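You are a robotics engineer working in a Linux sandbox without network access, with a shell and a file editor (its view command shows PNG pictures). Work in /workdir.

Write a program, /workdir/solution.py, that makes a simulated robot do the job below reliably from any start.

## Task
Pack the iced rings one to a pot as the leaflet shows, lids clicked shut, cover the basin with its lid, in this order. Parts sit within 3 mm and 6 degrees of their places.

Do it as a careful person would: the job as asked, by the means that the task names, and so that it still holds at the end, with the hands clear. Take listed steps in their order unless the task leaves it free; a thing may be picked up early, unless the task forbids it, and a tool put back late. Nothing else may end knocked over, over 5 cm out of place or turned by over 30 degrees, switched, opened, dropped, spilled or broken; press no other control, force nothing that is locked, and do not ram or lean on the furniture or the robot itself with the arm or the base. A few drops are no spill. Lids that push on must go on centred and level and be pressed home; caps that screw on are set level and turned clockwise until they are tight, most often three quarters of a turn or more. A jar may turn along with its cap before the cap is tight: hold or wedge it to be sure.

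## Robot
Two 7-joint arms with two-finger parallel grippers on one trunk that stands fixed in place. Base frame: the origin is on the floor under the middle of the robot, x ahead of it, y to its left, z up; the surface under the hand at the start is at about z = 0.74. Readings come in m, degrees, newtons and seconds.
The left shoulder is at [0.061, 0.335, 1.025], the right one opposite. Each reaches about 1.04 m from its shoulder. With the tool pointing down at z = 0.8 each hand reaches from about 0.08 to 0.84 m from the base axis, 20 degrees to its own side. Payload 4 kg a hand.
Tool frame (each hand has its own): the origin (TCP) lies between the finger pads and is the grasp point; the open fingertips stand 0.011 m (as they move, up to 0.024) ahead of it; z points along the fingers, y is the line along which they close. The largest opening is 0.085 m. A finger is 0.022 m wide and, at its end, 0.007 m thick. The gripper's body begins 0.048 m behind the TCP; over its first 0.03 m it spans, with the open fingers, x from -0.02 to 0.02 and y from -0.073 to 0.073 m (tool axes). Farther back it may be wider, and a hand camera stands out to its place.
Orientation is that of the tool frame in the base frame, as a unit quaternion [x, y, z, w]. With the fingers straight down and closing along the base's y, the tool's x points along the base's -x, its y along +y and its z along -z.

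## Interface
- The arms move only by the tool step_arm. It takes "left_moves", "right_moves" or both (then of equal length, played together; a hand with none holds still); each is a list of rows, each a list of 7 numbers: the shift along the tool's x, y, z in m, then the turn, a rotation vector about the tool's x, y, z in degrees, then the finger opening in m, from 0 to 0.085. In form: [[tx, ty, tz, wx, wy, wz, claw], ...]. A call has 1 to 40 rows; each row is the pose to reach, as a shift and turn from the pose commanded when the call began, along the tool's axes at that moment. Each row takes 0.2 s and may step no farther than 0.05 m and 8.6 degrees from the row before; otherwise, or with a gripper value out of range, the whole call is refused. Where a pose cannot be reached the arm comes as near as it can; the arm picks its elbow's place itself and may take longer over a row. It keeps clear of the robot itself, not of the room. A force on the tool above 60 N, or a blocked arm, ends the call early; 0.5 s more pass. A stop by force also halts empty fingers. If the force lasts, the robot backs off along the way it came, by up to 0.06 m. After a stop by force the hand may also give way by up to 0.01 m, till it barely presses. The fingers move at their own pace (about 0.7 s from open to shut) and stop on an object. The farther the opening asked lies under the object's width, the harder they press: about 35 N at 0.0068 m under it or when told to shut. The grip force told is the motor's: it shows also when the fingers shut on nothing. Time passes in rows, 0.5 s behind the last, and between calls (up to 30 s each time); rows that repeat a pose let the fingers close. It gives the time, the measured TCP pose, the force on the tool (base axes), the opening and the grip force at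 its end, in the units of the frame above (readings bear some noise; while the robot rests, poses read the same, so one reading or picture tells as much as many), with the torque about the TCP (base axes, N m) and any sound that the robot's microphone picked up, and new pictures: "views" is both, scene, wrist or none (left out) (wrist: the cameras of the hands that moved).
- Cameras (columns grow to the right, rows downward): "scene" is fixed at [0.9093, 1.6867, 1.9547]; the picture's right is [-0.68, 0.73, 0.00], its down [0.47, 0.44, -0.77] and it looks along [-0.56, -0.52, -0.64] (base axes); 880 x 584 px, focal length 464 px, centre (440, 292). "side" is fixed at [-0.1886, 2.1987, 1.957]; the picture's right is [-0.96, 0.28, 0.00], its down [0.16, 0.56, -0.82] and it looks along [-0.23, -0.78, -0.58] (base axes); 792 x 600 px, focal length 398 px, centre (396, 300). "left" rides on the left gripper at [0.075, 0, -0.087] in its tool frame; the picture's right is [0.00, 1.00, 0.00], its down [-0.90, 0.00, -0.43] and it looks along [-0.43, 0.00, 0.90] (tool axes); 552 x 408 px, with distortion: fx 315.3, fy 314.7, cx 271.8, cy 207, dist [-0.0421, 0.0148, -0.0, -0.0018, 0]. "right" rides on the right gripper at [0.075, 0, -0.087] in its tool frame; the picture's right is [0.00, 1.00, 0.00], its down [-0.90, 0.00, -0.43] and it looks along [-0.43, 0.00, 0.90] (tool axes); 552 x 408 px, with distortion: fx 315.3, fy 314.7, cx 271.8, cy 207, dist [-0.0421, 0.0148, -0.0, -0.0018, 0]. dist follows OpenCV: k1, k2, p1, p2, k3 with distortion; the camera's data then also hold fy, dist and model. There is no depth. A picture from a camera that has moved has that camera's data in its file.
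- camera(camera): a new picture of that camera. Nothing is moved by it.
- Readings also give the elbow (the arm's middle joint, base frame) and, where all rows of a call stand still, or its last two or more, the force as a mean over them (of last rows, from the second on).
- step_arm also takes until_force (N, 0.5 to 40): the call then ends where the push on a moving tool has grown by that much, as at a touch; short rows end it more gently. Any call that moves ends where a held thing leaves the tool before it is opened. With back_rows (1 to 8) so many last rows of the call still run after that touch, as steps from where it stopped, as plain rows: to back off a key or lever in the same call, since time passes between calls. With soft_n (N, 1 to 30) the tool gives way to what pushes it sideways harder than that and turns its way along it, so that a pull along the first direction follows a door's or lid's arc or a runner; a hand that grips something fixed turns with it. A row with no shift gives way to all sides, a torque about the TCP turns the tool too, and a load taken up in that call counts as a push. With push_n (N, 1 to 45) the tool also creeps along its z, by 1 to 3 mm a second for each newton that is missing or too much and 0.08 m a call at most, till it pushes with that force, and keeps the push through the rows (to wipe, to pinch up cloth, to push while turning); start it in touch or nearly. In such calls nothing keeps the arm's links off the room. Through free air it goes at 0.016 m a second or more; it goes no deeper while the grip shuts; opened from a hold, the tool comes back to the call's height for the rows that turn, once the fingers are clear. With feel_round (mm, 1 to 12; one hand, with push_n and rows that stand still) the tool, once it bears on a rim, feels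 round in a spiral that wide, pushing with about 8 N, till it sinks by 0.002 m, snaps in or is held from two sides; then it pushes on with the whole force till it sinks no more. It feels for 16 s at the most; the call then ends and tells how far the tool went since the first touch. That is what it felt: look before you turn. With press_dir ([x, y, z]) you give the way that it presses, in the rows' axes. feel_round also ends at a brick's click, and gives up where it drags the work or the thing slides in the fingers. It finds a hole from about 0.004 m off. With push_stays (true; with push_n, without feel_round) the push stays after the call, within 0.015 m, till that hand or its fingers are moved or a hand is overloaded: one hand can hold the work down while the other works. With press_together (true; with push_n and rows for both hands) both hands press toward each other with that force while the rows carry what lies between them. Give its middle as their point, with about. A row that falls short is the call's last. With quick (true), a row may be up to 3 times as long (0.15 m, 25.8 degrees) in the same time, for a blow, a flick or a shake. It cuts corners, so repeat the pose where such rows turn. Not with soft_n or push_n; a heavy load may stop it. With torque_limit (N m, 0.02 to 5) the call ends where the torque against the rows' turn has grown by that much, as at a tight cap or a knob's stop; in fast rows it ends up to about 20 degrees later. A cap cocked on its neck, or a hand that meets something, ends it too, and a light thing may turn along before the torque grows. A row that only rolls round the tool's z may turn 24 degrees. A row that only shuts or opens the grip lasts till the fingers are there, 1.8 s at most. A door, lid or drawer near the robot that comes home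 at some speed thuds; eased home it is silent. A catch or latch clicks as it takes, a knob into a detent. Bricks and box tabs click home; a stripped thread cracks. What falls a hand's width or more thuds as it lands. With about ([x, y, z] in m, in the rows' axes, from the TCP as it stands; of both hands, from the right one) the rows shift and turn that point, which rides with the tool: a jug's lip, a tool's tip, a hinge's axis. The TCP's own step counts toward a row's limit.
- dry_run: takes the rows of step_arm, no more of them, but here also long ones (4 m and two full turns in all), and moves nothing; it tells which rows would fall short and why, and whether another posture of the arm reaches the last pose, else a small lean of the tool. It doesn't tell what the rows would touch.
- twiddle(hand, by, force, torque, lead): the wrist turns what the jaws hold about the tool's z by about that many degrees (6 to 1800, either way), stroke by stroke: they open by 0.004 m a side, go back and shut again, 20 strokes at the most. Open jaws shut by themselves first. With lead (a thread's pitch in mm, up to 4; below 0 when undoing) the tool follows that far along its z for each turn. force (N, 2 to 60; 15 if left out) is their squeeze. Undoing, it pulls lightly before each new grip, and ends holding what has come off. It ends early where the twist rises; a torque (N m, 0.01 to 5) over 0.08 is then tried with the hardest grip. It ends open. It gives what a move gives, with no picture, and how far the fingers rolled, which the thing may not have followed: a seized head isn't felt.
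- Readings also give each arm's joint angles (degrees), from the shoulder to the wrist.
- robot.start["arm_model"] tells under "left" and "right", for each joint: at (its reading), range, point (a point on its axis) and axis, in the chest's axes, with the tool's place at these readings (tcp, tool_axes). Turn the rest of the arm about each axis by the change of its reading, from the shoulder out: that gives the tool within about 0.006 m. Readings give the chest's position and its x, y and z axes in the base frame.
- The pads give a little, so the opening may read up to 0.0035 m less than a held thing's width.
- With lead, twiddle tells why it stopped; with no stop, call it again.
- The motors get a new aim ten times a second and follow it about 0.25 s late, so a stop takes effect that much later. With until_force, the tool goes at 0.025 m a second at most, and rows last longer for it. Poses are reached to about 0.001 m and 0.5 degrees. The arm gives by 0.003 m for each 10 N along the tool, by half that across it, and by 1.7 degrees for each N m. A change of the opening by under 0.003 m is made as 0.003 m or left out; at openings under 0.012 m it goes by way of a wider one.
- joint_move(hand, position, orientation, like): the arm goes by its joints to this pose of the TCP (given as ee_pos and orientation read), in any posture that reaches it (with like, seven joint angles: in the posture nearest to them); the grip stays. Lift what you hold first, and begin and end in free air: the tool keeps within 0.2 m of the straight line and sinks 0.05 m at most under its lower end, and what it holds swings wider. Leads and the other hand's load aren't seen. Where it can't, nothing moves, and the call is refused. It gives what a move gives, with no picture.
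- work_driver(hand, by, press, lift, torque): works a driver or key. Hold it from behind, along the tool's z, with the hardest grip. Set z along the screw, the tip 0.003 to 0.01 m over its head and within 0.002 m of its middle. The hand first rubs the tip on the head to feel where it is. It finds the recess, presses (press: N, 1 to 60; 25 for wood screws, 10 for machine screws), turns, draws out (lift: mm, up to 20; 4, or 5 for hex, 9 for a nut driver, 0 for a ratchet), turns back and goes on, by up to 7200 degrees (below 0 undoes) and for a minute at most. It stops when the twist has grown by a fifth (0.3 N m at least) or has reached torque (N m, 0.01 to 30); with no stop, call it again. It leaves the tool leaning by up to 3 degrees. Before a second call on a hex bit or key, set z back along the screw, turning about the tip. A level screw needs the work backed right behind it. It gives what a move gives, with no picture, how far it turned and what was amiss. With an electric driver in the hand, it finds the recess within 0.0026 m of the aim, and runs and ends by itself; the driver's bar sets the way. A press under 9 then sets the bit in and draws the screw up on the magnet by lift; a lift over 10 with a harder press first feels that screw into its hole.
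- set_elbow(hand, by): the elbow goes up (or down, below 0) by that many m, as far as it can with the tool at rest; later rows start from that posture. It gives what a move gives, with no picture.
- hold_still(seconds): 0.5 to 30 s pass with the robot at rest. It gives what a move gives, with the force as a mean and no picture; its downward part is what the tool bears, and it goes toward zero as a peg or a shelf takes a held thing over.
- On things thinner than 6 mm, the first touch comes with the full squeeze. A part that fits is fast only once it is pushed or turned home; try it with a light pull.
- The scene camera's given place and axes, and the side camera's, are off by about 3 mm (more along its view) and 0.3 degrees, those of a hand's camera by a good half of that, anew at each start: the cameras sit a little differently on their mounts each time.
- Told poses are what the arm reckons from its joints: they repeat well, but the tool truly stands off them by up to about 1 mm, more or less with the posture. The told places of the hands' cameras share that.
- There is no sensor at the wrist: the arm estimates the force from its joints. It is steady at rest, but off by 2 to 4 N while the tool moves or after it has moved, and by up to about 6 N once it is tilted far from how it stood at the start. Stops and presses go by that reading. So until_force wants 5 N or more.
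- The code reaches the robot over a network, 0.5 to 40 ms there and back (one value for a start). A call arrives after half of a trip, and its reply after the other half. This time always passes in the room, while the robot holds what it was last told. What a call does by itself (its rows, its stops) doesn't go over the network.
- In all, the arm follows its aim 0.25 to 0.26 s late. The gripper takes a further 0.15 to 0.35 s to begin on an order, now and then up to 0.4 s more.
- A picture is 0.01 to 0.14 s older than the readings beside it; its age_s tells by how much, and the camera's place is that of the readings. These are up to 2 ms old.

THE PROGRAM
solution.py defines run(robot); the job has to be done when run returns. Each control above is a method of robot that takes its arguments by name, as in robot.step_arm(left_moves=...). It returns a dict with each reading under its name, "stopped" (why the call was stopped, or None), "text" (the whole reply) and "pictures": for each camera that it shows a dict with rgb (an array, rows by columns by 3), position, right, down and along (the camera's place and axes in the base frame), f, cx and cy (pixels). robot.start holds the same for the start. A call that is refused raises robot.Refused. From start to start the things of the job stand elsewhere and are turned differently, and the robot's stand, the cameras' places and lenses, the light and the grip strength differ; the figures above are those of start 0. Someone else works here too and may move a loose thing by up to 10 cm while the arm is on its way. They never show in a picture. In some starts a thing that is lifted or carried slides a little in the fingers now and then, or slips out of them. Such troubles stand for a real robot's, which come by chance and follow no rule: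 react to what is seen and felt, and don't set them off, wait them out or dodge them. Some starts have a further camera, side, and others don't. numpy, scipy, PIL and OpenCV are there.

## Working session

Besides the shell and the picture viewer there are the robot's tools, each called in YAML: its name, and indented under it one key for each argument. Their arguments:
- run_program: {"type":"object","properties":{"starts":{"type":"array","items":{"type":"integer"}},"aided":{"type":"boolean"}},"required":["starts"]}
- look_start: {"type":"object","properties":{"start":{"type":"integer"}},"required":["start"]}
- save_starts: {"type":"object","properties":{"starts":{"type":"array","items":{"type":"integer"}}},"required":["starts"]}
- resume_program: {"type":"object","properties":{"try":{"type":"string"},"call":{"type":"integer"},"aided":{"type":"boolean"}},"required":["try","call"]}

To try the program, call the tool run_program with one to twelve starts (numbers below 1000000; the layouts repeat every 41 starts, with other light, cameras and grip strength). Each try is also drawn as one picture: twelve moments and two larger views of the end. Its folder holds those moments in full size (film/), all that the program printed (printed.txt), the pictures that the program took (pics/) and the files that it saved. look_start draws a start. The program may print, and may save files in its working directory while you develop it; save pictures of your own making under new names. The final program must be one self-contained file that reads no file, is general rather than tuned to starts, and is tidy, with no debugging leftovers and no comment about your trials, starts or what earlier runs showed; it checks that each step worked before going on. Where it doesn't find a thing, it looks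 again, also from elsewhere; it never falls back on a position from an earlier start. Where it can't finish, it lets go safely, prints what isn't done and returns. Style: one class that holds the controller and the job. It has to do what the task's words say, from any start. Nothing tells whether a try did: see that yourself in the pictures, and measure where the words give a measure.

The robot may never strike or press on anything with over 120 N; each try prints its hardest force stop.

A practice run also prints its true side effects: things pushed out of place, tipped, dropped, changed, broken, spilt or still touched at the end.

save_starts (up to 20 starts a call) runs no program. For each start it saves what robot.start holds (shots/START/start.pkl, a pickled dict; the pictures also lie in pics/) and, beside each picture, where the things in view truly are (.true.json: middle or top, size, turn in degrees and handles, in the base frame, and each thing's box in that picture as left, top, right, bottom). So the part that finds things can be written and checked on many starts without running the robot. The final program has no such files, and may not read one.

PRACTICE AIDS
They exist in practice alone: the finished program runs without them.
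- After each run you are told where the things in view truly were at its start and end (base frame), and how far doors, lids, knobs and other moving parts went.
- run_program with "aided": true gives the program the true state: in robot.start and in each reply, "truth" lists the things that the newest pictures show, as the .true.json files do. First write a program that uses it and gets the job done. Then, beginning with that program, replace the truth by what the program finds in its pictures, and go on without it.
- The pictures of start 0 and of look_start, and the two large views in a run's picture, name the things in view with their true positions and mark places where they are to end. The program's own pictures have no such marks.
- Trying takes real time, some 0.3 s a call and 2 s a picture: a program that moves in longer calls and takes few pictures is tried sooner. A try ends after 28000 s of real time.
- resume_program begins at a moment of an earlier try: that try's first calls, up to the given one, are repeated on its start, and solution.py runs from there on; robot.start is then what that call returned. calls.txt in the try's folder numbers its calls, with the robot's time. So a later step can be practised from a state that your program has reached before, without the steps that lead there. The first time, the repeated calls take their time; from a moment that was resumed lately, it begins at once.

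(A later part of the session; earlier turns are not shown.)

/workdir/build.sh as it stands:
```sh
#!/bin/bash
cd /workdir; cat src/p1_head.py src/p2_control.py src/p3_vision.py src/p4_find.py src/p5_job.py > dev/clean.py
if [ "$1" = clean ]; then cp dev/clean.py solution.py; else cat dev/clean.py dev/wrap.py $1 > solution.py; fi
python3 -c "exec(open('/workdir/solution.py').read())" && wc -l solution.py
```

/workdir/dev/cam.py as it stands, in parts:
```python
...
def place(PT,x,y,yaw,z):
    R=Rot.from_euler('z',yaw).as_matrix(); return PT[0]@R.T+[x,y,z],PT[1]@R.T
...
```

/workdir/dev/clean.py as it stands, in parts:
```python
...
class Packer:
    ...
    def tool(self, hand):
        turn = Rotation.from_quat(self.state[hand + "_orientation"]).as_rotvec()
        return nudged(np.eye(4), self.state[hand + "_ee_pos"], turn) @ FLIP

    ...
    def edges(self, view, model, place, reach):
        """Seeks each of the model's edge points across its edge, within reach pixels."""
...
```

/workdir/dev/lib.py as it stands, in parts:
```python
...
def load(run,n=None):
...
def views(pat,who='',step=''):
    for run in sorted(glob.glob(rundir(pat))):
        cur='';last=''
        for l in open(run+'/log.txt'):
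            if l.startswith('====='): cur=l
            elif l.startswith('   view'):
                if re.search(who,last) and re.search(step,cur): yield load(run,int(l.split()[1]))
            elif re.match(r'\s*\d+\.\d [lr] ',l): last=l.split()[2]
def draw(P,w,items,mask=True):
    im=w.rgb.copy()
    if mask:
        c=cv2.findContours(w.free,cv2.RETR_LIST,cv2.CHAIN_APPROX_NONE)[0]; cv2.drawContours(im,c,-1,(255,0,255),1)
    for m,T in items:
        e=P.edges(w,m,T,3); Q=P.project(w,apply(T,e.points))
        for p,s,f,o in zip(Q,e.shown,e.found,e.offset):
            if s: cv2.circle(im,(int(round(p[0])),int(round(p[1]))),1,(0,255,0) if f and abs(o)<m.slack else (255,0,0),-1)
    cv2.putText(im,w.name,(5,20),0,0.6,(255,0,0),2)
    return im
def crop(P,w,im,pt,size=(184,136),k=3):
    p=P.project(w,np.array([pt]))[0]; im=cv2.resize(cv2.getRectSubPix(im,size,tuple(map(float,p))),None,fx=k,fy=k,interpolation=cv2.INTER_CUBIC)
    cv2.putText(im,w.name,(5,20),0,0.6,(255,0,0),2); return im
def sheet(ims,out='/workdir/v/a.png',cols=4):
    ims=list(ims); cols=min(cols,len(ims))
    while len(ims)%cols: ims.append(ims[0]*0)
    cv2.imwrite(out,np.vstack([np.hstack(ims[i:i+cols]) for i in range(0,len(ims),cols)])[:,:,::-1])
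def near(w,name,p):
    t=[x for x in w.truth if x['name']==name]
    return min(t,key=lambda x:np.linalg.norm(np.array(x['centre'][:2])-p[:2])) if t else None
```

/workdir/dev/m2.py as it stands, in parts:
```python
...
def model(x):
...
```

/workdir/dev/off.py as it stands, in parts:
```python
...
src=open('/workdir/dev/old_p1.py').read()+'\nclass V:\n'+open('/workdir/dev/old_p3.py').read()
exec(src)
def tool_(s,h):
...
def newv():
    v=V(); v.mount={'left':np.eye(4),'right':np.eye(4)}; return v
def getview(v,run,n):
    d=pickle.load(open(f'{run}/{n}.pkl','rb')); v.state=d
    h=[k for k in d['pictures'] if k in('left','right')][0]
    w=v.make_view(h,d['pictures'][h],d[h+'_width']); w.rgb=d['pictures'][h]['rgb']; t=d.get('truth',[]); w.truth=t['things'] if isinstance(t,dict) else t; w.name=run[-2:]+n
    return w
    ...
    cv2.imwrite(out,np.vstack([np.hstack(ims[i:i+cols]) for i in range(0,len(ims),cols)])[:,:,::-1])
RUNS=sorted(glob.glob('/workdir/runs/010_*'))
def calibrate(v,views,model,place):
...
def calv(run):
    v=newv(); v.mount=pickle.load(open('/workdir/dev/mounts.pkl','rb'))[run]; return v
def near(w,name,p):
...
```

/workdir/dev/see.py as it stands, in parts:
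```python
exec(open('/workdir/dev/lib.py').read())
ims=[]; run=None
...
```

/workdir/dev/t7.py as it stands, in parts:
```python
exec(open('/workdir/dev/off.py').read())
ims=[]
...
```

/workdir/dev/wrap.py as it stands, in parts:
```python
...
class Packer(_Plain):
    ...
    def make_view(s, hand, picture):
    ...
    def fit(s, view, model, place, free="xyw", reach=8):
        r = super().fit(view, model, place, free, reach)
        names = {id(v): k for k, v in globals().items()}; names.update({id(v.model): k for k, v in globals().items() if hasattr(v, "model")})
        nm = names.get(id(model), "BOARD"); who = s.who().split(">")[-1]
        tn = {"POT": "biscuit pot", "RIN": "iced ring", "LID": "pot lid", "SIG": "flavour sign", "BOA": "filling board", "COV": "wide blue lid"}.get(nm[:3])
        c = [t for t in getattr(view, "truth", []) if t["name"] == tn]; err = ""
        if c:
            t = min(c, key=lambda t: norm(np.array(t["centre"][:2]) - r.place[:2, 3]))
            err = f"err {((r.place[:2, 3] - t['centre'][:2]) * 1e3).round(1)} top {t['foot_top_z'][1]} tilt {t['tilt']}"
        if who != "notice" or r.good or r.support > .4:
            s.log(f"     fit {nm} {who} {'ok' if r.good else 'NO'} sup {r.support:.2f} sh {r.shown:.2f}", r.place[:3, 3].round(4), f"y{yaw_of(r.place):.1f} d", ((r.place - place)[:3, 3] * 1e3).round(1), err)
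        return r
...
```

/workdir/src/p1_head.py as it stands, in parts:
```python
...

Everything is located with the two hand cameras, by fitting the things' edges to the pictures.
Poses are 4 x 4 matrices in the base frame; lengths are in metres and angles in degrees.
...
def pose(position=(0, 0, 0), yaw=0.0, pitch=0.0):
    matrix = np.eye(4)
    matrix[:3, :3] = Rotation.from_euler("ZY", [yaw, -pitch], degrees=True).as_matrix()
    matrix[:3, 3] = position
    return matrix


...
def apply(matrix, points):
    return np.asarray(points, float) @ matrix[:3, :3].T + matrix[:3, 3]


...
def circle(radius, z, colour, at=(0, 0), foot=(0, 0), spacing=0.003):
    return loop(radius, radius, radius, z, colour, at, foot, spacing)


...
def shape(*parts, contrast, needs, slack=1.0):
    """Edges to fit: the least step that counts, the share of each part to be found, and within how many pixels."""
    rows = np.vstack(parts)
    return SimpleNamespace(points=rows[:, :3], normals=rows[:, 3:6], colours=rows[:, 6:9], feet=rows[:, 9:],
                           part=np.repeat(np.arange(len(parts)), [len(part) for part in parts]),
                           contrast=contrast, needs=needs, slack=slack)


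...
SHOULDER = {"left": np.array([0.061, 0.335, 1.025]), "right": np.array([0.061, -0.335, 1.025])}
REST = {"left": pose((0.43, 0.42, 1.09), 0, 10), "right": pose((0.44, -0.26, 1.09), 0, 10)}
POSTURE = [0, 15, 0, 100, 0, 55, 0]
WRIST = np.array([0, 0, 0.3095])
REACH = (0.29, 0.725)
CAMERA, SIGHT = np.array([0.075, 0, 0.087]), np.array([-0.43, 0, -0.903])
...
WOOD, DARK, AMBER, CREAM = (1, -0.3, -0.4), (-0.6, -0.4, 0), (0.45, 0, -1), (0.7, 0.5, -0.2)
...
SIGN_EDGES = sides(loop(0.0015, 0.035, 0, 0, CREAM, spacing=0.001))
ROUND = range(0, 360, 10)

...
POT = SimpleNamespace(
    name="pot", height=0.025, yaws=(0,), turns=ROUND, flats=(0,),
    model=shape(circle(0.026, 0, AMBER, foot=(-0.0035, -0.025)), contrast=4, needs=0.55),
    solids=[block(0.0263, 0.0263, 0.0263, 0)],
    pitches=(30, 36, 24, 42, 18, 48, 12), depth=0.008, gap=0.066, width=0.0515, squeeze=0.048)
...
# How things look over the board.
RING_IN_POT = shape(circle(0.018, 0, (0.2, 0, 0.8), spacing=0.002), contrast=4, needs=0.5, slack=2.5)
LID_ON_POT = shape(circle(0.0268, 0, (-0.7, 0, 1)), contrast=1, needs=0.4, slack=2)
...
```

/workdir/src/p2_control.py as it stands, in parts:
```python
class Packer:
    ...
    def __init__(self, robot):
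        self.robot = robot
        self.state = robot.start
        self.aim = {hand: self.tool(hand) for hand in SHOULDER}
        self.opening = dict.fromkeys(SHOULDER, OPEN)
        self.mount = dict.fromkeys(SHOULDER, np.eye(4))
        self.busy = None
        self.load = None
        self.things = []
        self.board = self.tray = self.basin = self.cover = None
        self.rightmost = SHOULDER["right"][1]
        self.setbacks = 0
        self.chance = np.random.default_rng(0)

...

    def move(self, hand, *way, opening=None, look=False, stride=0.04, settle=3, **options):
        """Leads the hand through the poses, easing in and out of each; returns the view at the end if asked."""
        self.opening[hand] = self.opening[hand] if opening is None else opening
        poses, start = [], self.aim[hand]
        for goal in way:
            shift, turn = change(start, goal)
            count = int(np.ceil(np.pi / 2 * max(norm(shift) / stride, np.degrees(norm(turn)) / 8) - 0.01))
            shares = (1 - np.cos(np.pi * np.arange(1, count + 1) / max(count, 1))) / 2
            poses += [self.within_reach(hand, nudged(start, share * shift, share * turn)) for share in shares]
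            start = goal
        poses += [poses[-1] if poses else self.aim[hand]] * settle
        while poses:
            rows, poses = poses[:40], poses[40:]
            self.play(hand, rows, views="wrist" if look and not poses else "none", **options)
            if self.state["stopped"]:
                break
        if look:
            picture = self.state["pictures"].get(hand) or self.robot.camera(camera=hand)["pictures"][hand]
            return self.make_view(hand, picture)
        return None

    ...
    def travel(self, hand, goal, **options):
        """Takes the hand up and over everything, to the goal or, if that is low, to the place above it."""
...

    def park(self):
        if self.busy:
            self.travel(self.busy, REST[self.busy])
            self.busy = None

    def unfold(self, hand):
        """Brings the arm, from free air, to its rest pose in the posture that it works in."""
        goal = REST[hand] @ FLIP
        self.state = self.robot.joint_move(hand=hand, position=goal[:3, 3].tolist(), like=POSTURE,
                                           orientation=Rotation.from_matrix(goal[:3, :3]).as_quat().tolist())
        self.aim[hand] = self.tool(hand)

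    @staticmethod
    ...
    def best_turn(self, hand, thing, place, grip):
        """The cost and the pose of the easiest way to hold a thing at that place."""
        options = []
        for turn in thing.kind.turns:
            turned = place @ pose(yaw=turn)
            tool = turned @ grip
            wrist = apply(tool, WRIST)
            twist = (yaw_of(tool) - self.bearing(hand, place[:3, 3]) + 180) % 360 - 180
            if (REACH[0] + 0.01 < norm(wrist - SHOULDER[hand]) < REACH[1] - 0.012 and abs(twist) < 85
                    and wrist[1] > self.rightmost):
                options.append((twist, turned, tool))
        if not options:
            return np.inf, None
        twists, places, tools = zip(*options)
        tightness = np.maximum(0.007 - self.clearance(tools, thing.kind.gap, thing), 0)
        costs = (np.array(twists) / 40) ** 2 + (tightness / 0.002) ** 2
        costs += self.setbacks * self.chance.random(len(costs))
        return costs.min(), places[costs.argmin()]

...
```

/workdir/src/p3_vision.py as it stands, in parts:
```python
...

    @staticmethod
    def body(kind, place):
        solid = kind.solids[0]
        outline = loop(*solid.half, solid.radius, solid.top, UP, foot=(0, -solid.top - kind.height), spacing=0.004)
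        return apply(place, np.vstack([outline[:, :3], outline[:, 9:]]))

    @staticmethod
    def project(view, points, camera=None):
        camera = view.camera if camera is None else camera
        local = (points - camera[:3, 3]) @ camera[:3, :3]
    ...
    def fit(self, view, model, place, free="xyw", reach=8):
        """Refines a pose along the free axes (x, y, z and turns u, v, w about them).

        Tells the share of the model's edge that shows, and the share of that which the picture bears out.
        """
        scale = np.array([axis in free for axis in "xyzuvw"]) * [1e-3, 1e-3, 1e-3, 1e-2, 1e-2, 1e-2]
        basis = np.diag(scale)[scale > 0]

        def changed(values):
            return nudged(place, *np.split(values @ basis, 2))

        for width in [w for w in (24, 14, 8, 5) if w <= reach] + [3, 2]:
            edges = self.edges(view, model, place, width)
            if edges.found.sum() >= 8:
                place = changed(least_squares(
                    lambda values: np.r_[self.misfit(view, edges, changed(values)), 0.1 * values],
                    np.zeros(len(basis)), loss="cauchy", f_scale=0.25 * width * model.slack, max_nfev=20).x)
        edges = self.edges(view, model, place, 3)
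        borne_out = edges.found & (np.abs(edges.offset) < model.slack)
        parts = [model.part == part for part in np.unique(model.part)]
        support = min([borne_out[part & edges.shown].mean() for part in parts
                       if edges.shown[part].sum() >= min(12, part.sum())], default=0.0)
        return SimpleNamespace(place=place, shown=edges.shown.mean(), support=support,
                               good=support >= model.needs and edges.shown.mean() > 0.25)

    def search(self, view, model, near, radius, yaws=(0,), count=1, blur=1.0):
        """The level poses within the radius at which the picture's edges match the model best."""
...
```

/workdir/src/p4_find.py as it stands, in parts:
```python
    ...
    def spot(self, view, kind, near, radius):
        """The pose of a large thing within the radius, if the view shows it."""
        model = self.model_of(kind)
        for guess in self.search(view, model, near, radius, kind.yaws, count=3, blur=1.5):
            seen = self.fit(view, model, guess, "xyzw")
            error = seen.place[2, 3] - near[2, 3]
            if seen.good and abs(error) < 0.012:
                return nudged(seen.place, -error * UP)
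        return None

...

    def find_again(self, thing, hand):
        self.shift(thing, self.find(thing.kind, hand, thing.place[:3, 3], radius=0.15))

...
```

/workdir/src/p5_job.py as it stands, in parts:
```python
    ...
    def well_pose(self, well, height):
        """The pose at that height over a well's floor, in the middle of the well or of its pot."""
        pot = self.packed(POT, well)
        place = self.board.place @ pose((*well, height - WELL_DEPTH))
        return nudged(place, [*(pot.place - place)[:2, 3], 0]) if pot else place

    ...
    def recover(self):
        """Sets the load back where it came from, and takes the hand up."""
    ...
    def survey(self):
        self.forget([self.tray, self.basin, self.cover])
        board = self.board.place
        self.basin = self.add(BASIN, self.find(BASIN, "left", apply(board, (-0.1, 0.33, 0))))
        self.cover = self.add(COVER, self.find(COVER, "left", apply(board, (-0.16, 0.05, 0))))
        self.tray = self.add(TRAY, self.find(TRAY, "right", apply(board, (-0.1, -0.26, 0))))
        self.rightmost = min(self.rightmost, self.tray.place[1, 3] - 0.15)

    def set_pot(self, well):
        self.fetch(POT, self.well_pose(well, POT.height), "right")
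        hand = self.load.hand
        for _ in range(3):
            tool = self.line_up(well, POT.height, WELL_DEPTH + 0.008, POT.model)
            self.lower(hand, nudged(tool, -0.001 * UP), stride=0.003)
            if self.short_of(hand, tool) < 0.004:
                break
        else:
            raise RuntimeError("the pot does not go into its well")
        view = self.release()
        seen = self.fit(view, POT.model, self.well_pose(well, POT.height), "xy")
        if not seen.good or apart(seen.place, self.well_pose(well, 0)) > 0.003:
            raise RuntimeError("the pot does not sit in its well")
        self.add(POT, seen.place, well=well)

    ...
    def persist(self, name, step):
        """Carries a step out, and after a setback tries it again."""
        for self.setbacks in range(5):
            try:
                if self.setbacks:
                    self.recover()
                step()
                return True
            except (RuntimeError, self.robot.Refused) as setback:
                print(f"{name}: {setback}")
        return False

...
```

View /workdir/v/a.png

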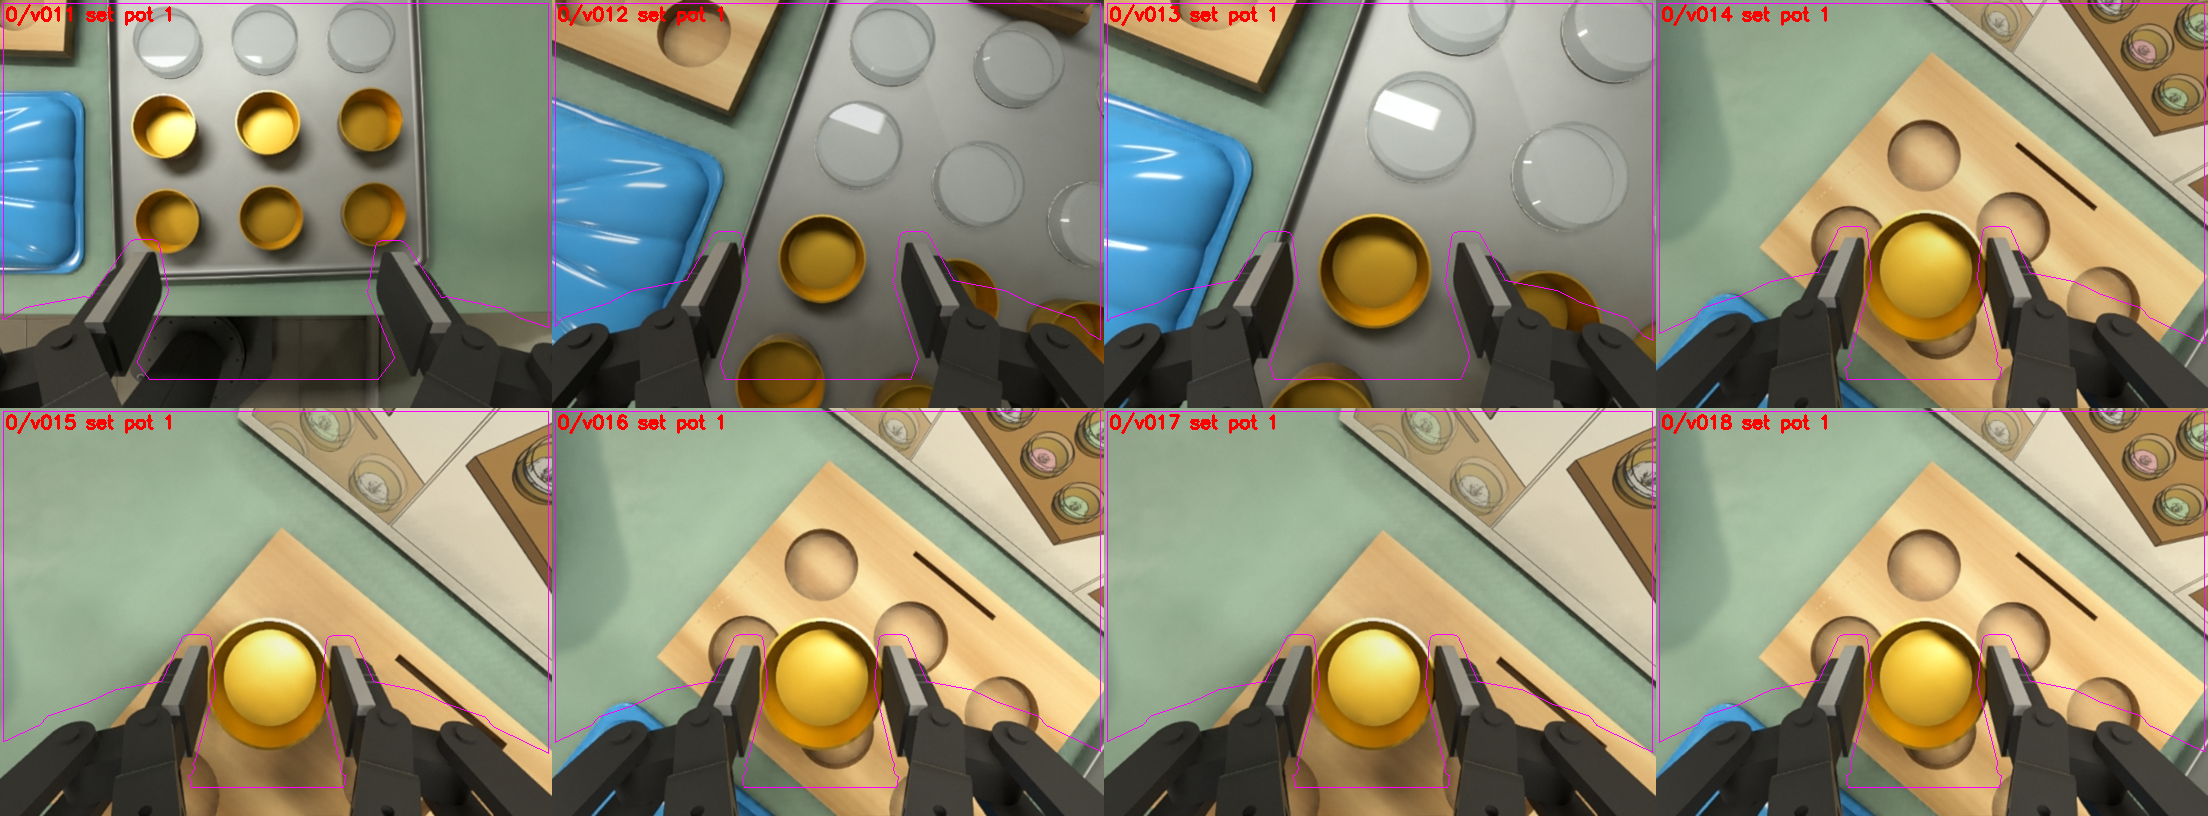

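```bash
cd /workdir && grep -v "notice\|   view" runs/012_start0/log.txt | cut -c1-200 | sed -n '/^ *2[0-9][0-9]\./,$p' | grep -v "BOARD still_there" | awk 'NR>14' | cut -c1-175 | head -60; cat > dev/t8.py <<'E'
exec(open('/workdir/dev/lib.py').read())
ims=[]
for n in (12,13,15):
    P,w=load('012_start0',n); t=near(w,'biscuit pot',w.tool[:3,3]); ims.append(crop(P,w,w.rgb,np.array(t['centre']),(150,150),3.6))
exec(open('/workdir/dev/off.py').read().split('def draw')[0].replace('exec(src)','G={};exec(src,G);V=G["V"]'))
for run in sorted(glob.glob('/workdir/runs/010_*'))[:9]:
    v=newv(); w=getview(v,run,'r_pot1'); t=near(w,'biscuit pot',w.tool[:3,3]); ims.append(crop(v,w,w.rgb,np.array(t['centre']),(108,108),5))
sheet(ims)
E
python3 dev/t8.py
```

```text
 233.1 r set_pot>line_up>lower n18 p [0.702  0.1572 0.8053] y68 pi30 e [ 0.5 -0.  -0. ] 0.2 F [-1.8, 1.7, -0.4] w 0.0509 7.9 q [ 32  66   4  46 -30  47  53] ey -0.13 
     fit POT line_up NO sup 0.42 sh 0.73 [0.7039 0.1586 0.79  ] y67.8 d [ 0.7 -1.5  0. ] err [ 0.9 -0.4] top 0.79 tilt 0
 237.1 r set_pot>line_up>travel n17 p [0.6331 0.1383 0.8586] y17 pi30 e [0.2 0.2 0.3] 0.3 F [-0.9, 2.0, -1.0] w 0.0509 8.3 q [ 63  55  38  70 -30  36  -8] ey -0.02 
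 239.1 r set_pot>line_up>travel n7 p [0.7006 0.1592 0.8574] y17 pi30 e [ 0.4 -0.2 -0.9] 0.3 F [-1.7, 0.5, -1.7] w 0.0509 8.1 q [ 55  63  38  50 -29  46 -11] ey -0.02 
 243.3 r set_pot>line_up>lower n18 p [0.6998 0.1591 0.8054] y17 pi30 e [-0.4 -0.3  0.1] 0.3 F [-0.7, 0.9, -0.2] w 0.0509 8.2 q [ 55  67  36  52 -30  40 -11] ey -0.01 
     fit POT line_up ok sup 0.58 sh 0.73 [0.7021 0.1611 0.7901] y17.5 d [-0.8  1.1  0. ] err [-0.9  1.1] top 0.79 tilt 0
 246.7 r set_pot>lower n14 p [0.7014 0.1582 0.7874] y17 pi30 e [ 0.4 -0.1  1.1] 0.3 F [-0.6, 0.5, 1.7] w 0.0509 8.8 q [ 55  68  36  53 -30  38 -11] ey -0.01 
 248.0 r set_pot>release n4 p [0.7012 0.1583 0.7874] y17 pi30 e [-0.2  0.1  0. ] 0.4 F [-1.2, 0.7, -1.0] w 0.0659 0.1 q [ 55  68  36  52 -30  38 -11] ey -0.01 
 249.9 r set_pot>release>rise n7 p [0.7009 0.158  0.8319] y17 pi30 e [-0.4 -0.2 -0.5] 0.1 F [-1.6, 2.2, -1.2] w 0.0659 0.1 q [ 55  65  38  51 -30  43 -11] ey -0.02 
     fit POT set_pot NO sup 0.44 sh 1.00 [0.7038 0.1592 0.772 ] y-2.4 d [ 0.3 -0.9  0. ] err [-0.2  0.2] top 0.772 tilt 0
!!!! RuntimeError('the pot does not sit in its well')
 251.2 r recover n4 p [0.7009 0.158  0.8319] y17 pi30 e [0. 0. 0.] 0.0 F [-1.6, 2.1, -1.2] w 0.0762 0.1 q [ 55  65  38  51 -30  43 -11] ey -0.02 
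 252.8 r recover>travel n5 p [0.7013 0.1582 0.8482] y17 pi30 e [0.4 0.2 0.2] 0.0 F [-1.4, 0.6, -1.1] w 0.0762 0.0 q [ 55  64  39  50 -30  45 -11] ey -0.02 
   plan right pot [ 0.509 -0.304] yaw -20 pitch 24 clear 16.0 t 0.1
 258.1 r set_pot>fetch>travel n24 p [ 0.5071 -0.3033  0.848 ] y-20 pi24 e [ 0.4 -0.2  0. ] 0.4 F [0.0, 0.4, -0.7] w 0.0659 0.0 q [ 39  29  37 126 -32  11   2] ey -0.2 
 262.1 r set_pot>fetch>take>lower n16 p [ 0.5075 -0.3034  0.8042] y-20 pi24 e [ 0.3 -0.1 -0.1] 0.3 F [-0.4, 0.0, -0.3] w 0.0659 0.1 q [ 29  34  24 128 -35   0   3] ey -0.22 
     fit POT take ok sup 0.75 sh 1.00 [ 0.5098 -0.304   0.769 ] y-0.0 d [0.4 0.1 0. ] err [ 0.8 -0. ] top 0.769 tilt 0
 264.6 r set_pot>fetch>take>lower n10 p [ 0.5074 -0.3032  0.7842] y-20 pi24 e [-0.2  0.  -0.1] 0.3 F [-1.3, -1.0, -0.4] w 0.0659 0.0 q [ 25  36  18 128 -35  -4   3] ey -0.23 
 266.3 r set_pot>fetch>take n3 p [ 0.5074 -0.3032  0.7847] y-20 pi24 e [-0.1  0.   0.5] 0.4 F [-1.5, -0.8, -1.1] w 0.0509 9.3 q [ 25  36  18 128 -34  -3   3] ey -0.23 
 271.9 r set_pot>line_up>travel n25 p [0.6409 0.1254 0.8592] y27 pi24 e [ 1.6 -1.1  0.5] 0.4 F [-0.6, 1.1, -0.2] w 0.0509 8.9 q [ 53  54  28  64 -25  43   2] ey -0.06 
 273.8 r set_pot>line_up>travel n7 p [0.7014 0.1586 0.86  ] y28 pi24 e [ 0.4 -0.7  1.3] 0.1 F [-1.3, -0.1, -0.7] w 0.0509 9.4 q [ 47  64  28  40 -25  56  -2] ey -0.05 
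 278.2 r set_pot>line_up>lower n19 p [0.7024 0.1596 0.8083] y28 pi24 e [1.4 0.3 2.6] 0.3 F [-1.2, 0.5, 3.2] w 0.0512 9.8 q [ 47  68  27  43 -25  50  -1] ey -0.05 
     fit POT line_up NO sup 0.53 sh 0.73 [0.7028 0.1613 0.7926] y27.6 d [-1.9  0.5  0. ] err [-1.2  1.3] top 0.772 tilt 0
 280.8 r set_pot>line_up>travel n10 p [0.6538 0.1066 0.8567] y48 pi23 e [-0.6 -0.3 -2. ] 0.4 F [-1.7, 1.0, -1.4] w 0.0509 8.8 q [ 40  53  14  64 -24  43  28] ey -0.12 
 283.0 r set_pot>line_up>travel n8 p [0.7009 0.1586 0.8591] y48 pi24 e [-0.6  0.1  0.4] 0.1 F [-1.7, 0.9, -1.7] w 0.0509 8.8 q [ 40  64  16  40 -23  56  21] ey -0.09 
 287.2 r set_pot>line_up>lower n18 p [0.7017 0.1591 0.809 ] y48 pi24 e [0.2 0.6 3.3] 0.3 F [0.0, 0.6, 4.1] w 0.0509 9.0 q [ 40  67  15  43 -24  50  23] ey -0.09 
     fit POT line_up ok sup 0.57 sh 0.71 [0.7015 0.1608 0.7933] y47.5 d [-2.  -0.2  0. ] err [-1.5  0.8] top 0.772 tilt 0
 289.8 r set_pot>line_up>travel n10 p [0.6413 0.1251 0.8554] y28 pi23 e [ 0.4 -1.  -3.3] 0.5 F [-0.1, 0.0, 0.2] w 0.0509 8.6 q [ 51  54  24  64 -22  42   1] ey -0.07 
 291.9 r set_pot>line_up>travel n8 p [0.7026 0.1588 0.8596] y28 pi24 e [-0.4  0.2  0.9] 0.3 F [-0.6, 1.4, -1.9] w 0.0509 9.2 q [ 46  65  25  39 -21  56  -4] ey -0.06 
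 296.2 r set_pot>line_up>lower n18 p [0.7024 0.1593 0.8088] y28 pi24 e [-0.6  0.7  3.1] 0.3 F [-2.5, 0.5, 1.9] w 0.0509 9.4 q [ 46  68  24  42 -22  50  -3] ey -0.05 
     fit POT line_up NO sup 0.54 sh 0.71 [0.7053 0.1606 0.7931] y27.4 d [ 2.5 -0.3  0. ] err [-0.7  0.6] top 0.799 tilt 9
 298.5 r set_pot>line_up>travel n9 p [0.6369 0.1364 0.8563] y18 pi24 e [ 0.8 -0.9 -2.4] 0.4 F [-1.2, 0.2, 0.5] w 0.0509 8.9 q [ 56  56  30  61 -21  45 -12] ey -0.04 
 300.7 r set_pot>line_up>travel n8 p [0.7026 0.1586 0.8579] y17 pi23 e [-0.1  0.1 -0.8] 0.4 F [-1.2, 0.6, -1.0] w 0.0509 9.1 q [ 48  67  30  36 -21  59 -16] ey -0.05 
 304.9 r set_pot>line_up>lower n18 p [0.7023 0.1598 0.8077] y18 pi24 e [-0.4  1.3  2. ] 0.1 F [-3.1, 0.4, 2.9] w 0.0509 9.0 q [ 49  69  29  39 -21  53 -16] ey -0.04 
     fit POT line_up ok sup 0.57 sh 0.71 [0.7072 0.1602 0.792 ] y17.5 d [ 4.3 -1.2  0. ] err [0.2 0.2] top 0.803 tilt 17
 308.1 r set_pot>lower n17 p [0.6995 0.1584 0.795 ] y18 pi24 e [ 1.1 -1.3  8.3] 0.5 F [-0.5, 1.3, 1.6] w 0.0506 7.6 q [ 49  69  28  42 -21  50 -15] ey -0.03 ["stopped in row 1
 310.6 r set_pot>line_up>travel n10 p [0.6313 0.139  0.8583] y18 pi23 e [-0.8  0.4 -0.4] 0.3 F [-0.4, 0.5, -1.1] w 0.0506 7.5 q [ 56  56  29  61 -19  46 -15] ey -0.04 
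 312.6 r set_pot>line_up>travel n7 p [0.6977 0.1596 0.8578] y18 pi23 e [-1.  -0.3 -0.9] 0.3 F [-1.8, -0.4, -1.0] w 0.0506 7.4 q [ 48  66  28  37 -19  58 -17] ey -0.05 
 316.8 r set_pot>line_up>lower n18 p [0.6984 0.1598 0.8058] y18 pi23 e [-0.3 -0.1  0.1] 0.3 F [-1.3, 0.8, -0.3] w 0.0506 7.3 q [ 49  69  27  40 -19  52 -17] ey -0.04 
     fit POT line_up NO sup 0.31 sh 0.75 [0.6999 0.1577 0.7901] y17.5 d [-3.4 -2.5  0. ] err [-3.1 -2.3] top 0.816 tilt 23
 319.5 r set_pot>lower n14 p [0.699  0.1606 0.7946] y17 pi24 e [0.3 0.7 7.9] 0.2 F [-2.0, 0.8, -0.1] w 0.0506 8.2 q [ 49  70  27  40 -19  51 -17] ey -0.04 ["stopped in row 11 
 322.1 r set_pot>line_up>travel n10 p [0.6297 0.151  0.8587] y8 pi24 e [ 0.1 -0.5  0. ] 0.3 F [-0.6, 1.1, -0.7] w 0.0506 8.1 q [ 58  59  32  55 -16  51 -29] ey -0.03 
 324.0 r set_pot>line_up>travel n7 p [0.6989 0.1605 0.8582] y8 pi24 e [ 0.3 -0.4 -0.5] 0.2 F [-1.2, 1.3, -0.5] w 0.0506 7.1 q [ 50  68  31  31 -17  63 -30] ey -0.04 
 328.3 r set_pot>line_up>lower n18 p [0.6988 0.161  0.8055] y8 pi24 e [ 0.2  0.1 -0.2] 0.2 F [0.1, 0.4, -0.8] w 0.0506 7.3 q [ 50  71  30  35 -17  57 -30] ey -0.03 
     fit POT line_up NO sup 0.34 sh 0.73 [0.6996 0.1582 0.7898] y7.5 d [-4.2 -2.4  0. ] err [-3.4 -1.8] top 0.772 tilt 0
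 331.1 r set_pot>lower n14 p [0.6996 0.1616 0.7951] y8 pi24 e [1.  0.7 8.4] 0.4 F [-0.3, 0.1, 1.2] w 0.0506 7.5 q [ 50  72  30  36 -17  55 -30] ey -0.03 ["stopped in row 11 (r
!!!! RuntimeError('the pot does not go into its well')
 337.0 r recover>travel n27 p [ 0.506  -0.303   0.8594] y-20 pi23 e [-1.4  0.2  0.7] 0.5 F [0.8, 1.9, -0.9] w 0.0506 7.6 q [ 36  26  33 125 -14  13 -16] ey -0.22 
 342.4 r recover>lower n24 p [ 0.5066 -0.3034  0.7854] y-20 pi24 e [-0.8 -0.2  0.7] 0.3 F [0.7, 0.1, 0.3] w 0.0506 7.3 q [ 27  36  20 128 -17  -2 -16] ey -0.22 
 343.7 r recover>release n4 p [ 0.5066 -0.3034  0.7854] y-20 pi24 e [-0.  0.  0.] 0.0 F [0.8, 0.2, 0.3] w 0.0656 0.0 q [ 27  36  20 128 -17  -2 -16] ey -0.22 
 345.6 r recover>release>rise n7 p [ 0.5061 -0.3034  0.831 ] y-20 pi24 e [-0.5  0.   0.6] 0.0 F [0.0, -0.4, -1.6] w 0.0656 0.0 q [ 33  30  28 126 -16   6 -15] ey -0.22 
 347.1 r recover>travel n5 p [ 0.5057 -0.3036  0.8485] y-20 pi24 e [-0.7 -0.2  0.5] 0.0 F [-0.4, -1.1, -0.8] w 0.0656 0.1 q [ 36  28  32 126 -15  10 -16] ey -0.22 
   plan right pot [ 0.424 -0.135] yaw 70 pitch 30 clear 15.4 t 0.1
 352.1 r set_pot>fetch>travel n22 p [ 0.4239 -0.137   0.8479] y70 pi30 e [ 0.7  0.7 -0.1] 0.4 F [-2.0, 0.7, -2.8] w 0.0656 0.0 q [-29  38 -52 128  26  10  32] ey -0.46 
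 356.1 r set_pot>fetch>take>lower n16 p [ 0.4231 -0.1377  0.8047] y70 pi30 e [-0.2 -0.1  0.4] 0.2 F [-1.6, 2.3, -0.5] w 0.0656 0.0 q [-22  42 -42 130  29   0  33] ey -0.44 
     fit POT take NO sup 0.00 sh 1.00 [ 0.4243 -0.1347  0.769 ] y-0.0 d [0. 0. 0.] err [-51.7   4.3] top 0.769 tilt 0
!!!! RuntimeError('the pot is not where it was')
===== clear the hands 289
 357.4 r <lambda>>recover n4 p [ 0.4231 -0.1377  0.8047] y70 pi30 e [0. 0. 0.] 0.0 F [-1.8, 2.3, -0.7] w 0.0755 0.1 q [-22  42 -42 130  29   0  33] ey -0.44 
 359.1 r <lambda>>recover>travel n6 p [ 0.4235 -0.1376  0.8476] y70 pi30 e [ 0.4  0.1 -0.4] 0.0 F [-1.6, 2.3, -1.6] w 0.0755 0.0 q [-29  38 -52 128  27   9  32] ey -0.46 
```

View /workdir/v/a.png

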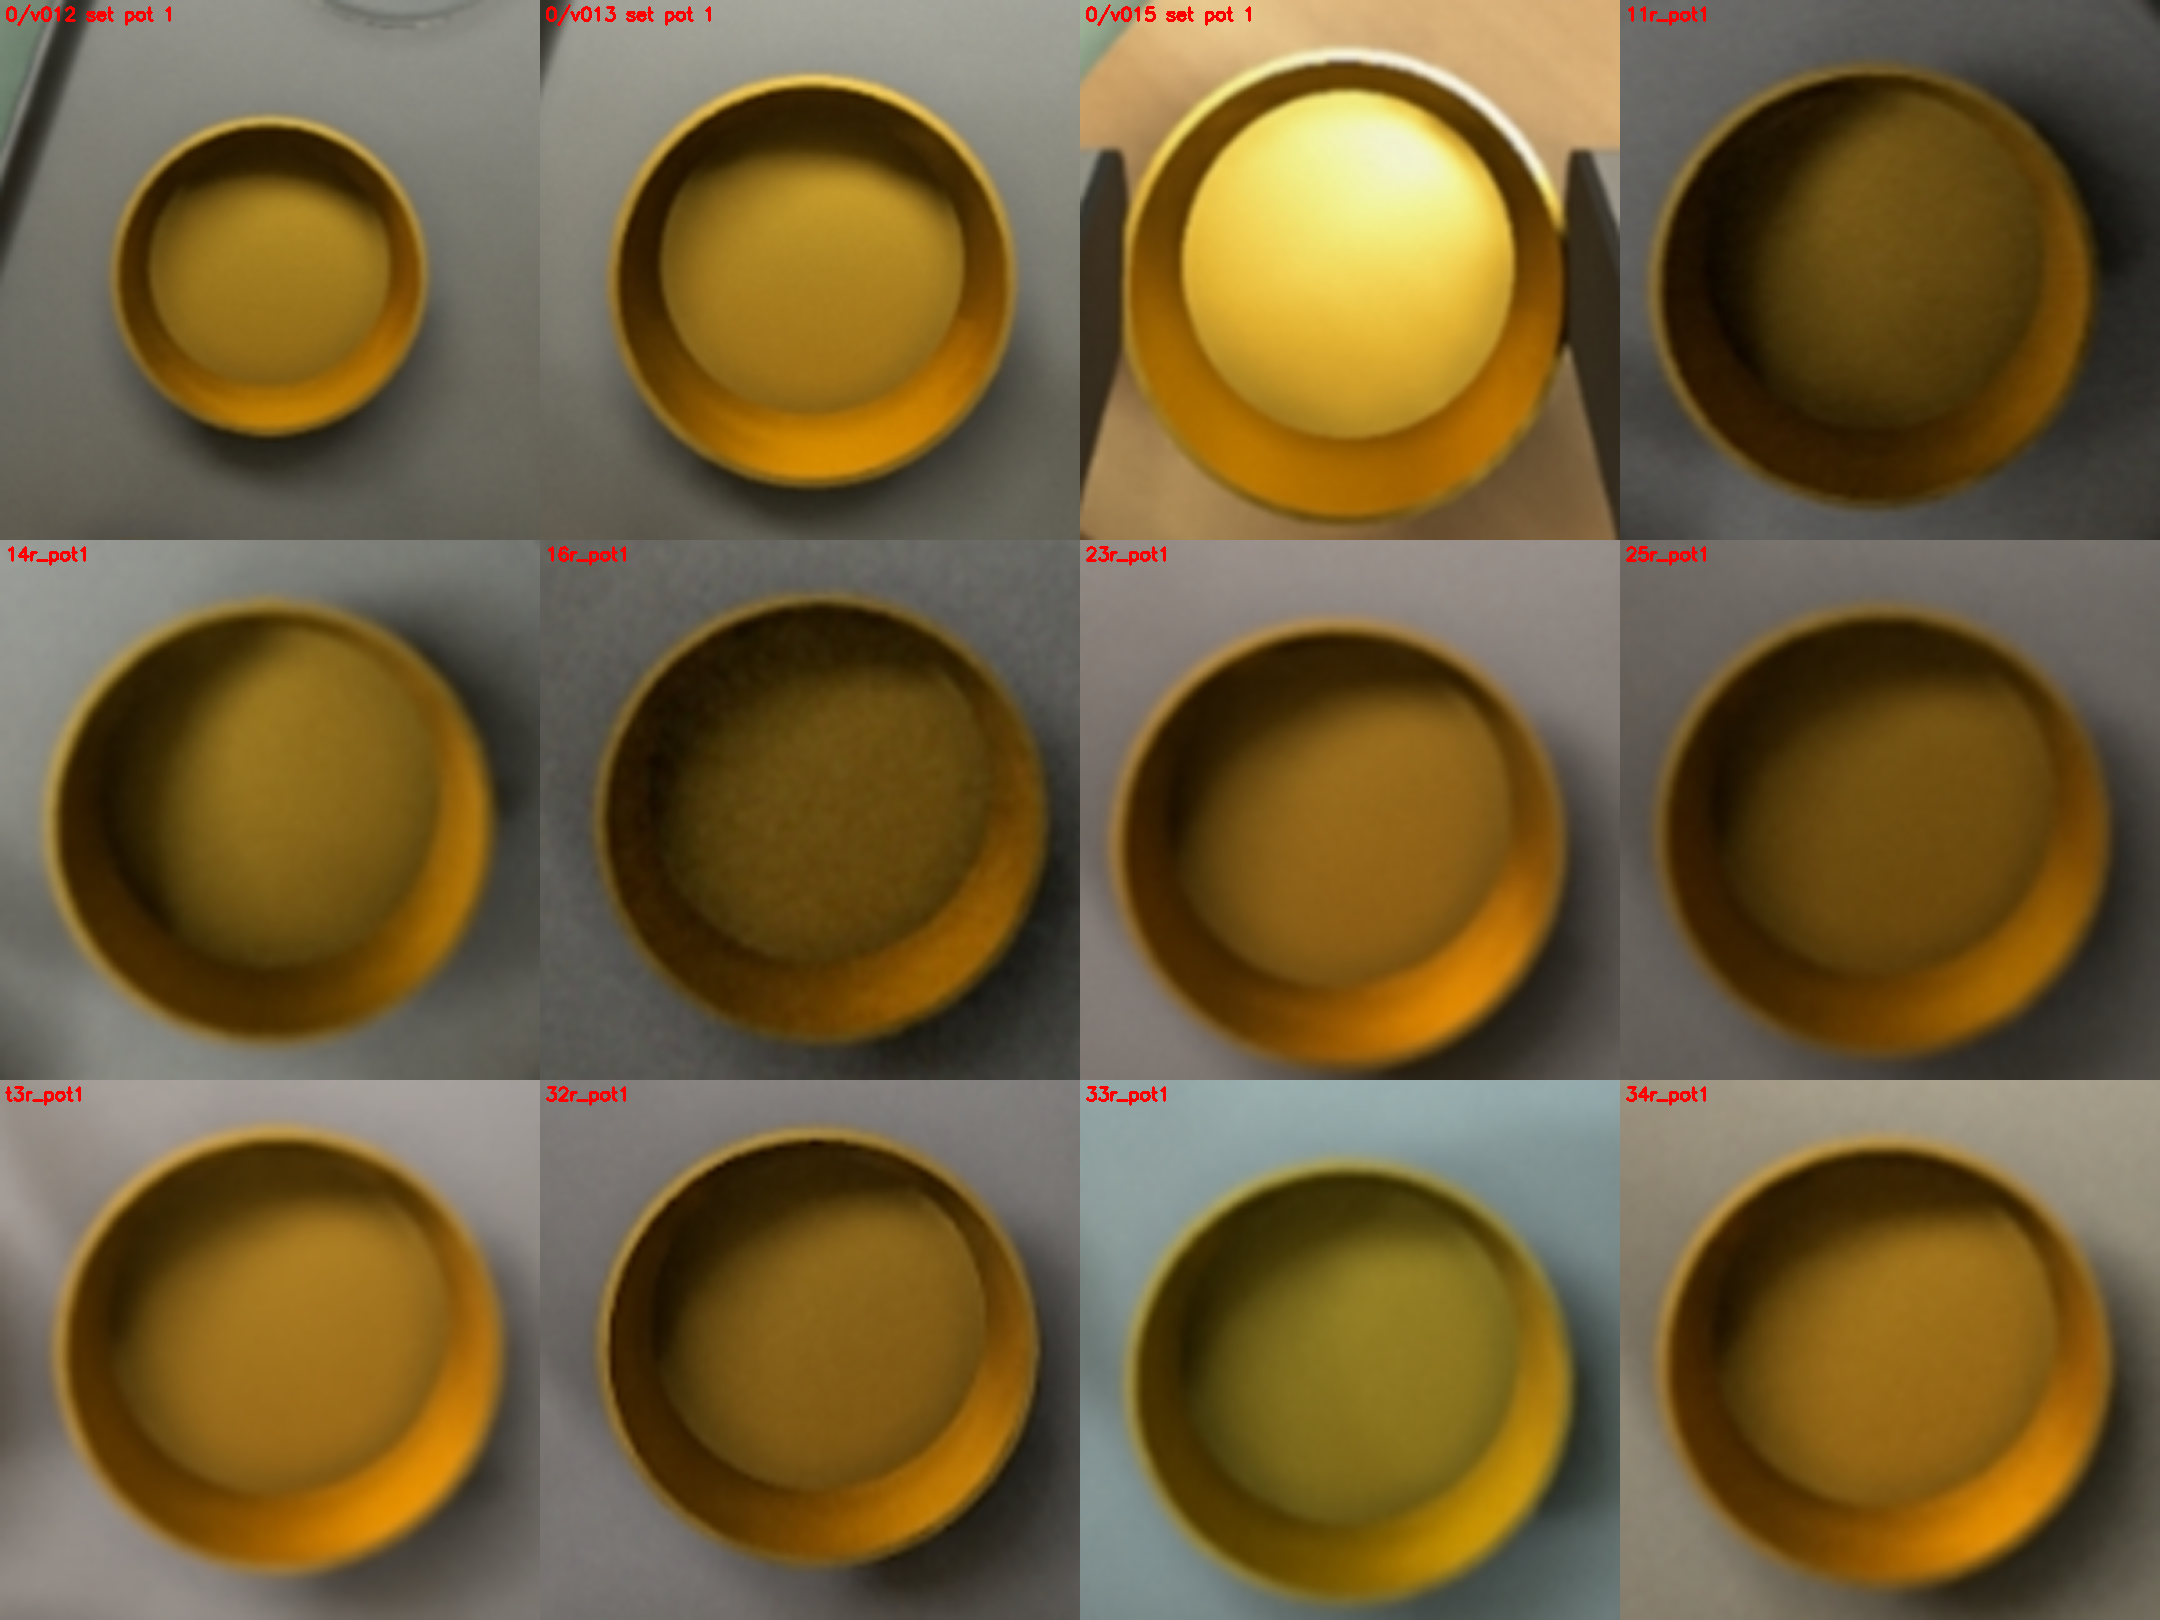

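```bash
cd /workdir && cat >> dev/lib.py <<'E'
def old(run,n):
    d=pickle.load(open(f'{run}/{n}.pkl','rb')); P=Packer(SimpleNamespace(start=d))
    M=pickle.load(open('/workdir/dev/mounts.pkl','rb'))
    if run in M: P.mount=M[run]
    h=[k for k in d['pictures'] if k in('left','right')][0]
    w=P.make_view(h,d['pictures'][h]); w.rgb=d['pictures'][h]['rgb']; t=d.get('truth',[]); w.truth=t['things'] if isinstance(t,dict) else t; w.name=run[-2:]+n
    return P,w
OLD=sorted(glob.glob('/workdir/runs/010_*'))
def offsets(P,w,m,T,reach=3):
    e=P.edges(w,m,T,reach); depth=(apply(inv(w.camera),T[:3,3]))[2]; k=depth/w.focal[0]*1e3; out=[]
    for p in np.unique(m.part):
        s=(m.part==p)&e.shown; f=s&e.found&(np.abs(e.offset)<2)
        out+=[f.sum()/max(1,s.sum()),np.median(e.offset[f])*k if f.any() else np.nan,np.std(e.offset[f])*k if f.any() else np.nan]
    return out
E
cat > dev/t8.py <<'E'
exec(open('/workdir/dev/lib.py').read())
V=[old(r,n) for r in OLD for n in('r_pot0','r_pot1')]
V2=list(views('012_start0','line_up>lower|release'))[:12]
for label,VV in(('tray',V),('held',V2)):
  for zf,rf in((-.0225,.0226),(-.021,.0226)):
    m=shape(circle(.0261,0,AMBER,foot=(-.0035,-.025)),circle(.0246,0,(-.3,-.7,0)),circle(rf,zf,(-.65,1,0)),contrast=1.5,needs=.5)
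    R=[];E=[]
    for P,w in VV:
        t=near(w,'biscuit pot',w.tool[:3,3]); T=pose([*t['centre'][:2],t['foot_top_z'][1]])
        T2=P.fit(w,m,T,'xy').place; R.append(offsets(P,w,m,T2)); E.append((T2-T)[:2,3]*1e3)
    print(label,zf,np.nanmean(R,0).round(2),np.nanmin(R,0)[::3].round(2),np.mean(E,0).round(2),np.std(E,0).round(2))
E
python3 dev/t8.py
```

```text
tray -0.0225 [1.   0.13 0.14 0.72 0.35 0.32 0.6  0.07 0.31] [0.96 0.67 0.48] [0.62 0.21] [0.61 0.84]
tray -0.021 [ 1.    0.13  0.15  0.72  0.33  0.33  0.6  -0.1   0.3 ] [0.96 0.67 0.5 ] [0.7  0.18] [0.62 0.84]
held -0.0225 [ 0.53 -0.1   0.24  0.57  0.15  0.26  0.92 -0.24  0.27] [0.34 0.5  0.66] [-0.01  0.14] [0.32 0.32]
held -0.021 [ 0.59 -0.09  0.25  0.57  0.08  0.25  0.8  -0.35  0.25] [0.47 0.49 0.66] [0.02 0.36] [0.38 0.34]
```

```bash
cd /workdir && cat > dev/ed.py <<'E'
def sub(f,*pairs):
    p='/workdir/src/'+f; s=open(p).read()
    for a,b in zip(pairs[::2],pairs[1::2]):
        assert s.count(a)==1,(s.count(a),a); s=s.replace(a,b)
    open(p,'w').write(s)
def method(f,name,text):
    import re
    p='/workdir/src/'+f; s=open(p).read()
    m=re.search(r'(    @staticmethod\n)?    def '+name+r'\(.*?\n(?=\n    (def |@|# ---)|\n\ndef |\n?\Z)',s,re.S); assert m,name
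    s=s[:m.start()]+text.strip('\n')+'\n'+s[m.end():] if text.strip() else s[:m.start()]+s[m.end()+1:]
    open(p,'w').write(s)
E
python3 - <<'E'
exec(open('/workdir/dev/ed.py').read())
sub('p1_head.py',
'    model=shape(circle(0.026, 0, AMBER, foot=(-0.0035, -0.025)), contrast=4, needs=0.55),','    model=shape(POT_EDGES, contrast=2.5, needs=0.5, slack=1.5),',
'ROUND = range','POT_EDGES = np.vstack([circle(0.0261, 0, AMBER, foot=(-0.0035, -0.025)), circle(0.0249, 0, (-0.3, -0.7, 0))])\nROUND = range',
'RING_IN_POT = ','EMPTY_POT = shape(np.vstack([POT_EDGES, circle(0.0225, -0.0225, (-0.65, 1, 0))]), contrast=1.5, needs=0.45, slack=1.5)\nRING_IN_POT = ',
'pose((0.43, 0.42, 1.09), 0, 10), "right": pose((0.44, -0.26, 1.09), 0, 10)','pose((0.46, 0.40, 1.09), 0, 10), "right": pose((0.46, -0.22, 1.09), 0, 10)',
'REACH = (','UPPER_ARM, FOREARM = 0.4208, 0.3143\nREACH = (')
sub('p3_vision.py','''support=support,
                               good=support >= model.needs and edges.shown.mean() > 0.25)''','support=support, good=support >= model.needs)')
sub('p4_find.py','if seen.good and abs(error) < 0.012','if seen.good and seen.shown > 0.6 and abs(error) < 0.012',
'min(self.rightmost' if 0 else '    def find_again','    def find_again')
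sub('p2_control.py','self.rightmost = SHOULDER["right"][1]','self.rightmost = -0.37',
'''                    and wrist[1] > self.rightmost):''','''                    and min(wrist[1], self.elbow(hand, tool)[1]) > self.rightmost):''',
'costs += self.setbacks *','costs += 0.5 * self.setbacks *',
'''    def move(self''','''    @staticmethod
    def elbow(hand, tool):
        """Where the elbow lies when it is in one plane with the shoulder and the hand's axis."""
        arm = apply(tool, WRIST) - SHOULDER[hand]
        along, out = arm / norm(arm), np.cross(arm, np.cross(tool[:3, 2], arm))
        length = (UPPER_ARM ** 2 - FOREARM ** 2 + arm @ arm) / (2 * norm(arm))
        return SHOULDER[hand] + length * along + np.sqrt(UPPER_ARM ** 2 - length ** 2) * out / norm(out)

    def move(self''')
method('p2_control.py','park','''
    def park(self):
        if self.busy:
            self.travel(self.busy, REST[self.busy])
            if self.wound_up(self.busy):
                self.unfold(self.busy)
            self.busy = None

    def wound_up(self, hand):
        joints = np.abs(self.state[hand + "_joint angles"])
        return joints[4] > 80 or joints[6] > 125 or joints[2] > 125
''')
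sub('p5_job.py','self.tray.place[1, 3] - 0.15','self.tray.place[1, 3] - 0.2',
'WELL_DEPTH + 0.008, POT.model)','WELL_DEPTH + 0.008, EMPTY_POT)',
'seen = self.fit(view, POT.model, self.well_pose(well, POT.height), "xy")','seen = self.fit(view, EMPTY_POT, self.well_pose(well, POT.height), "xy")',
'''                    self.recover()
                step()''','''                    self.recover()
                if self.busy and self.wound_up(self.busy):
                    self.park()
                step()''')
E
./build.sh
```

```text
995 solution.py
```

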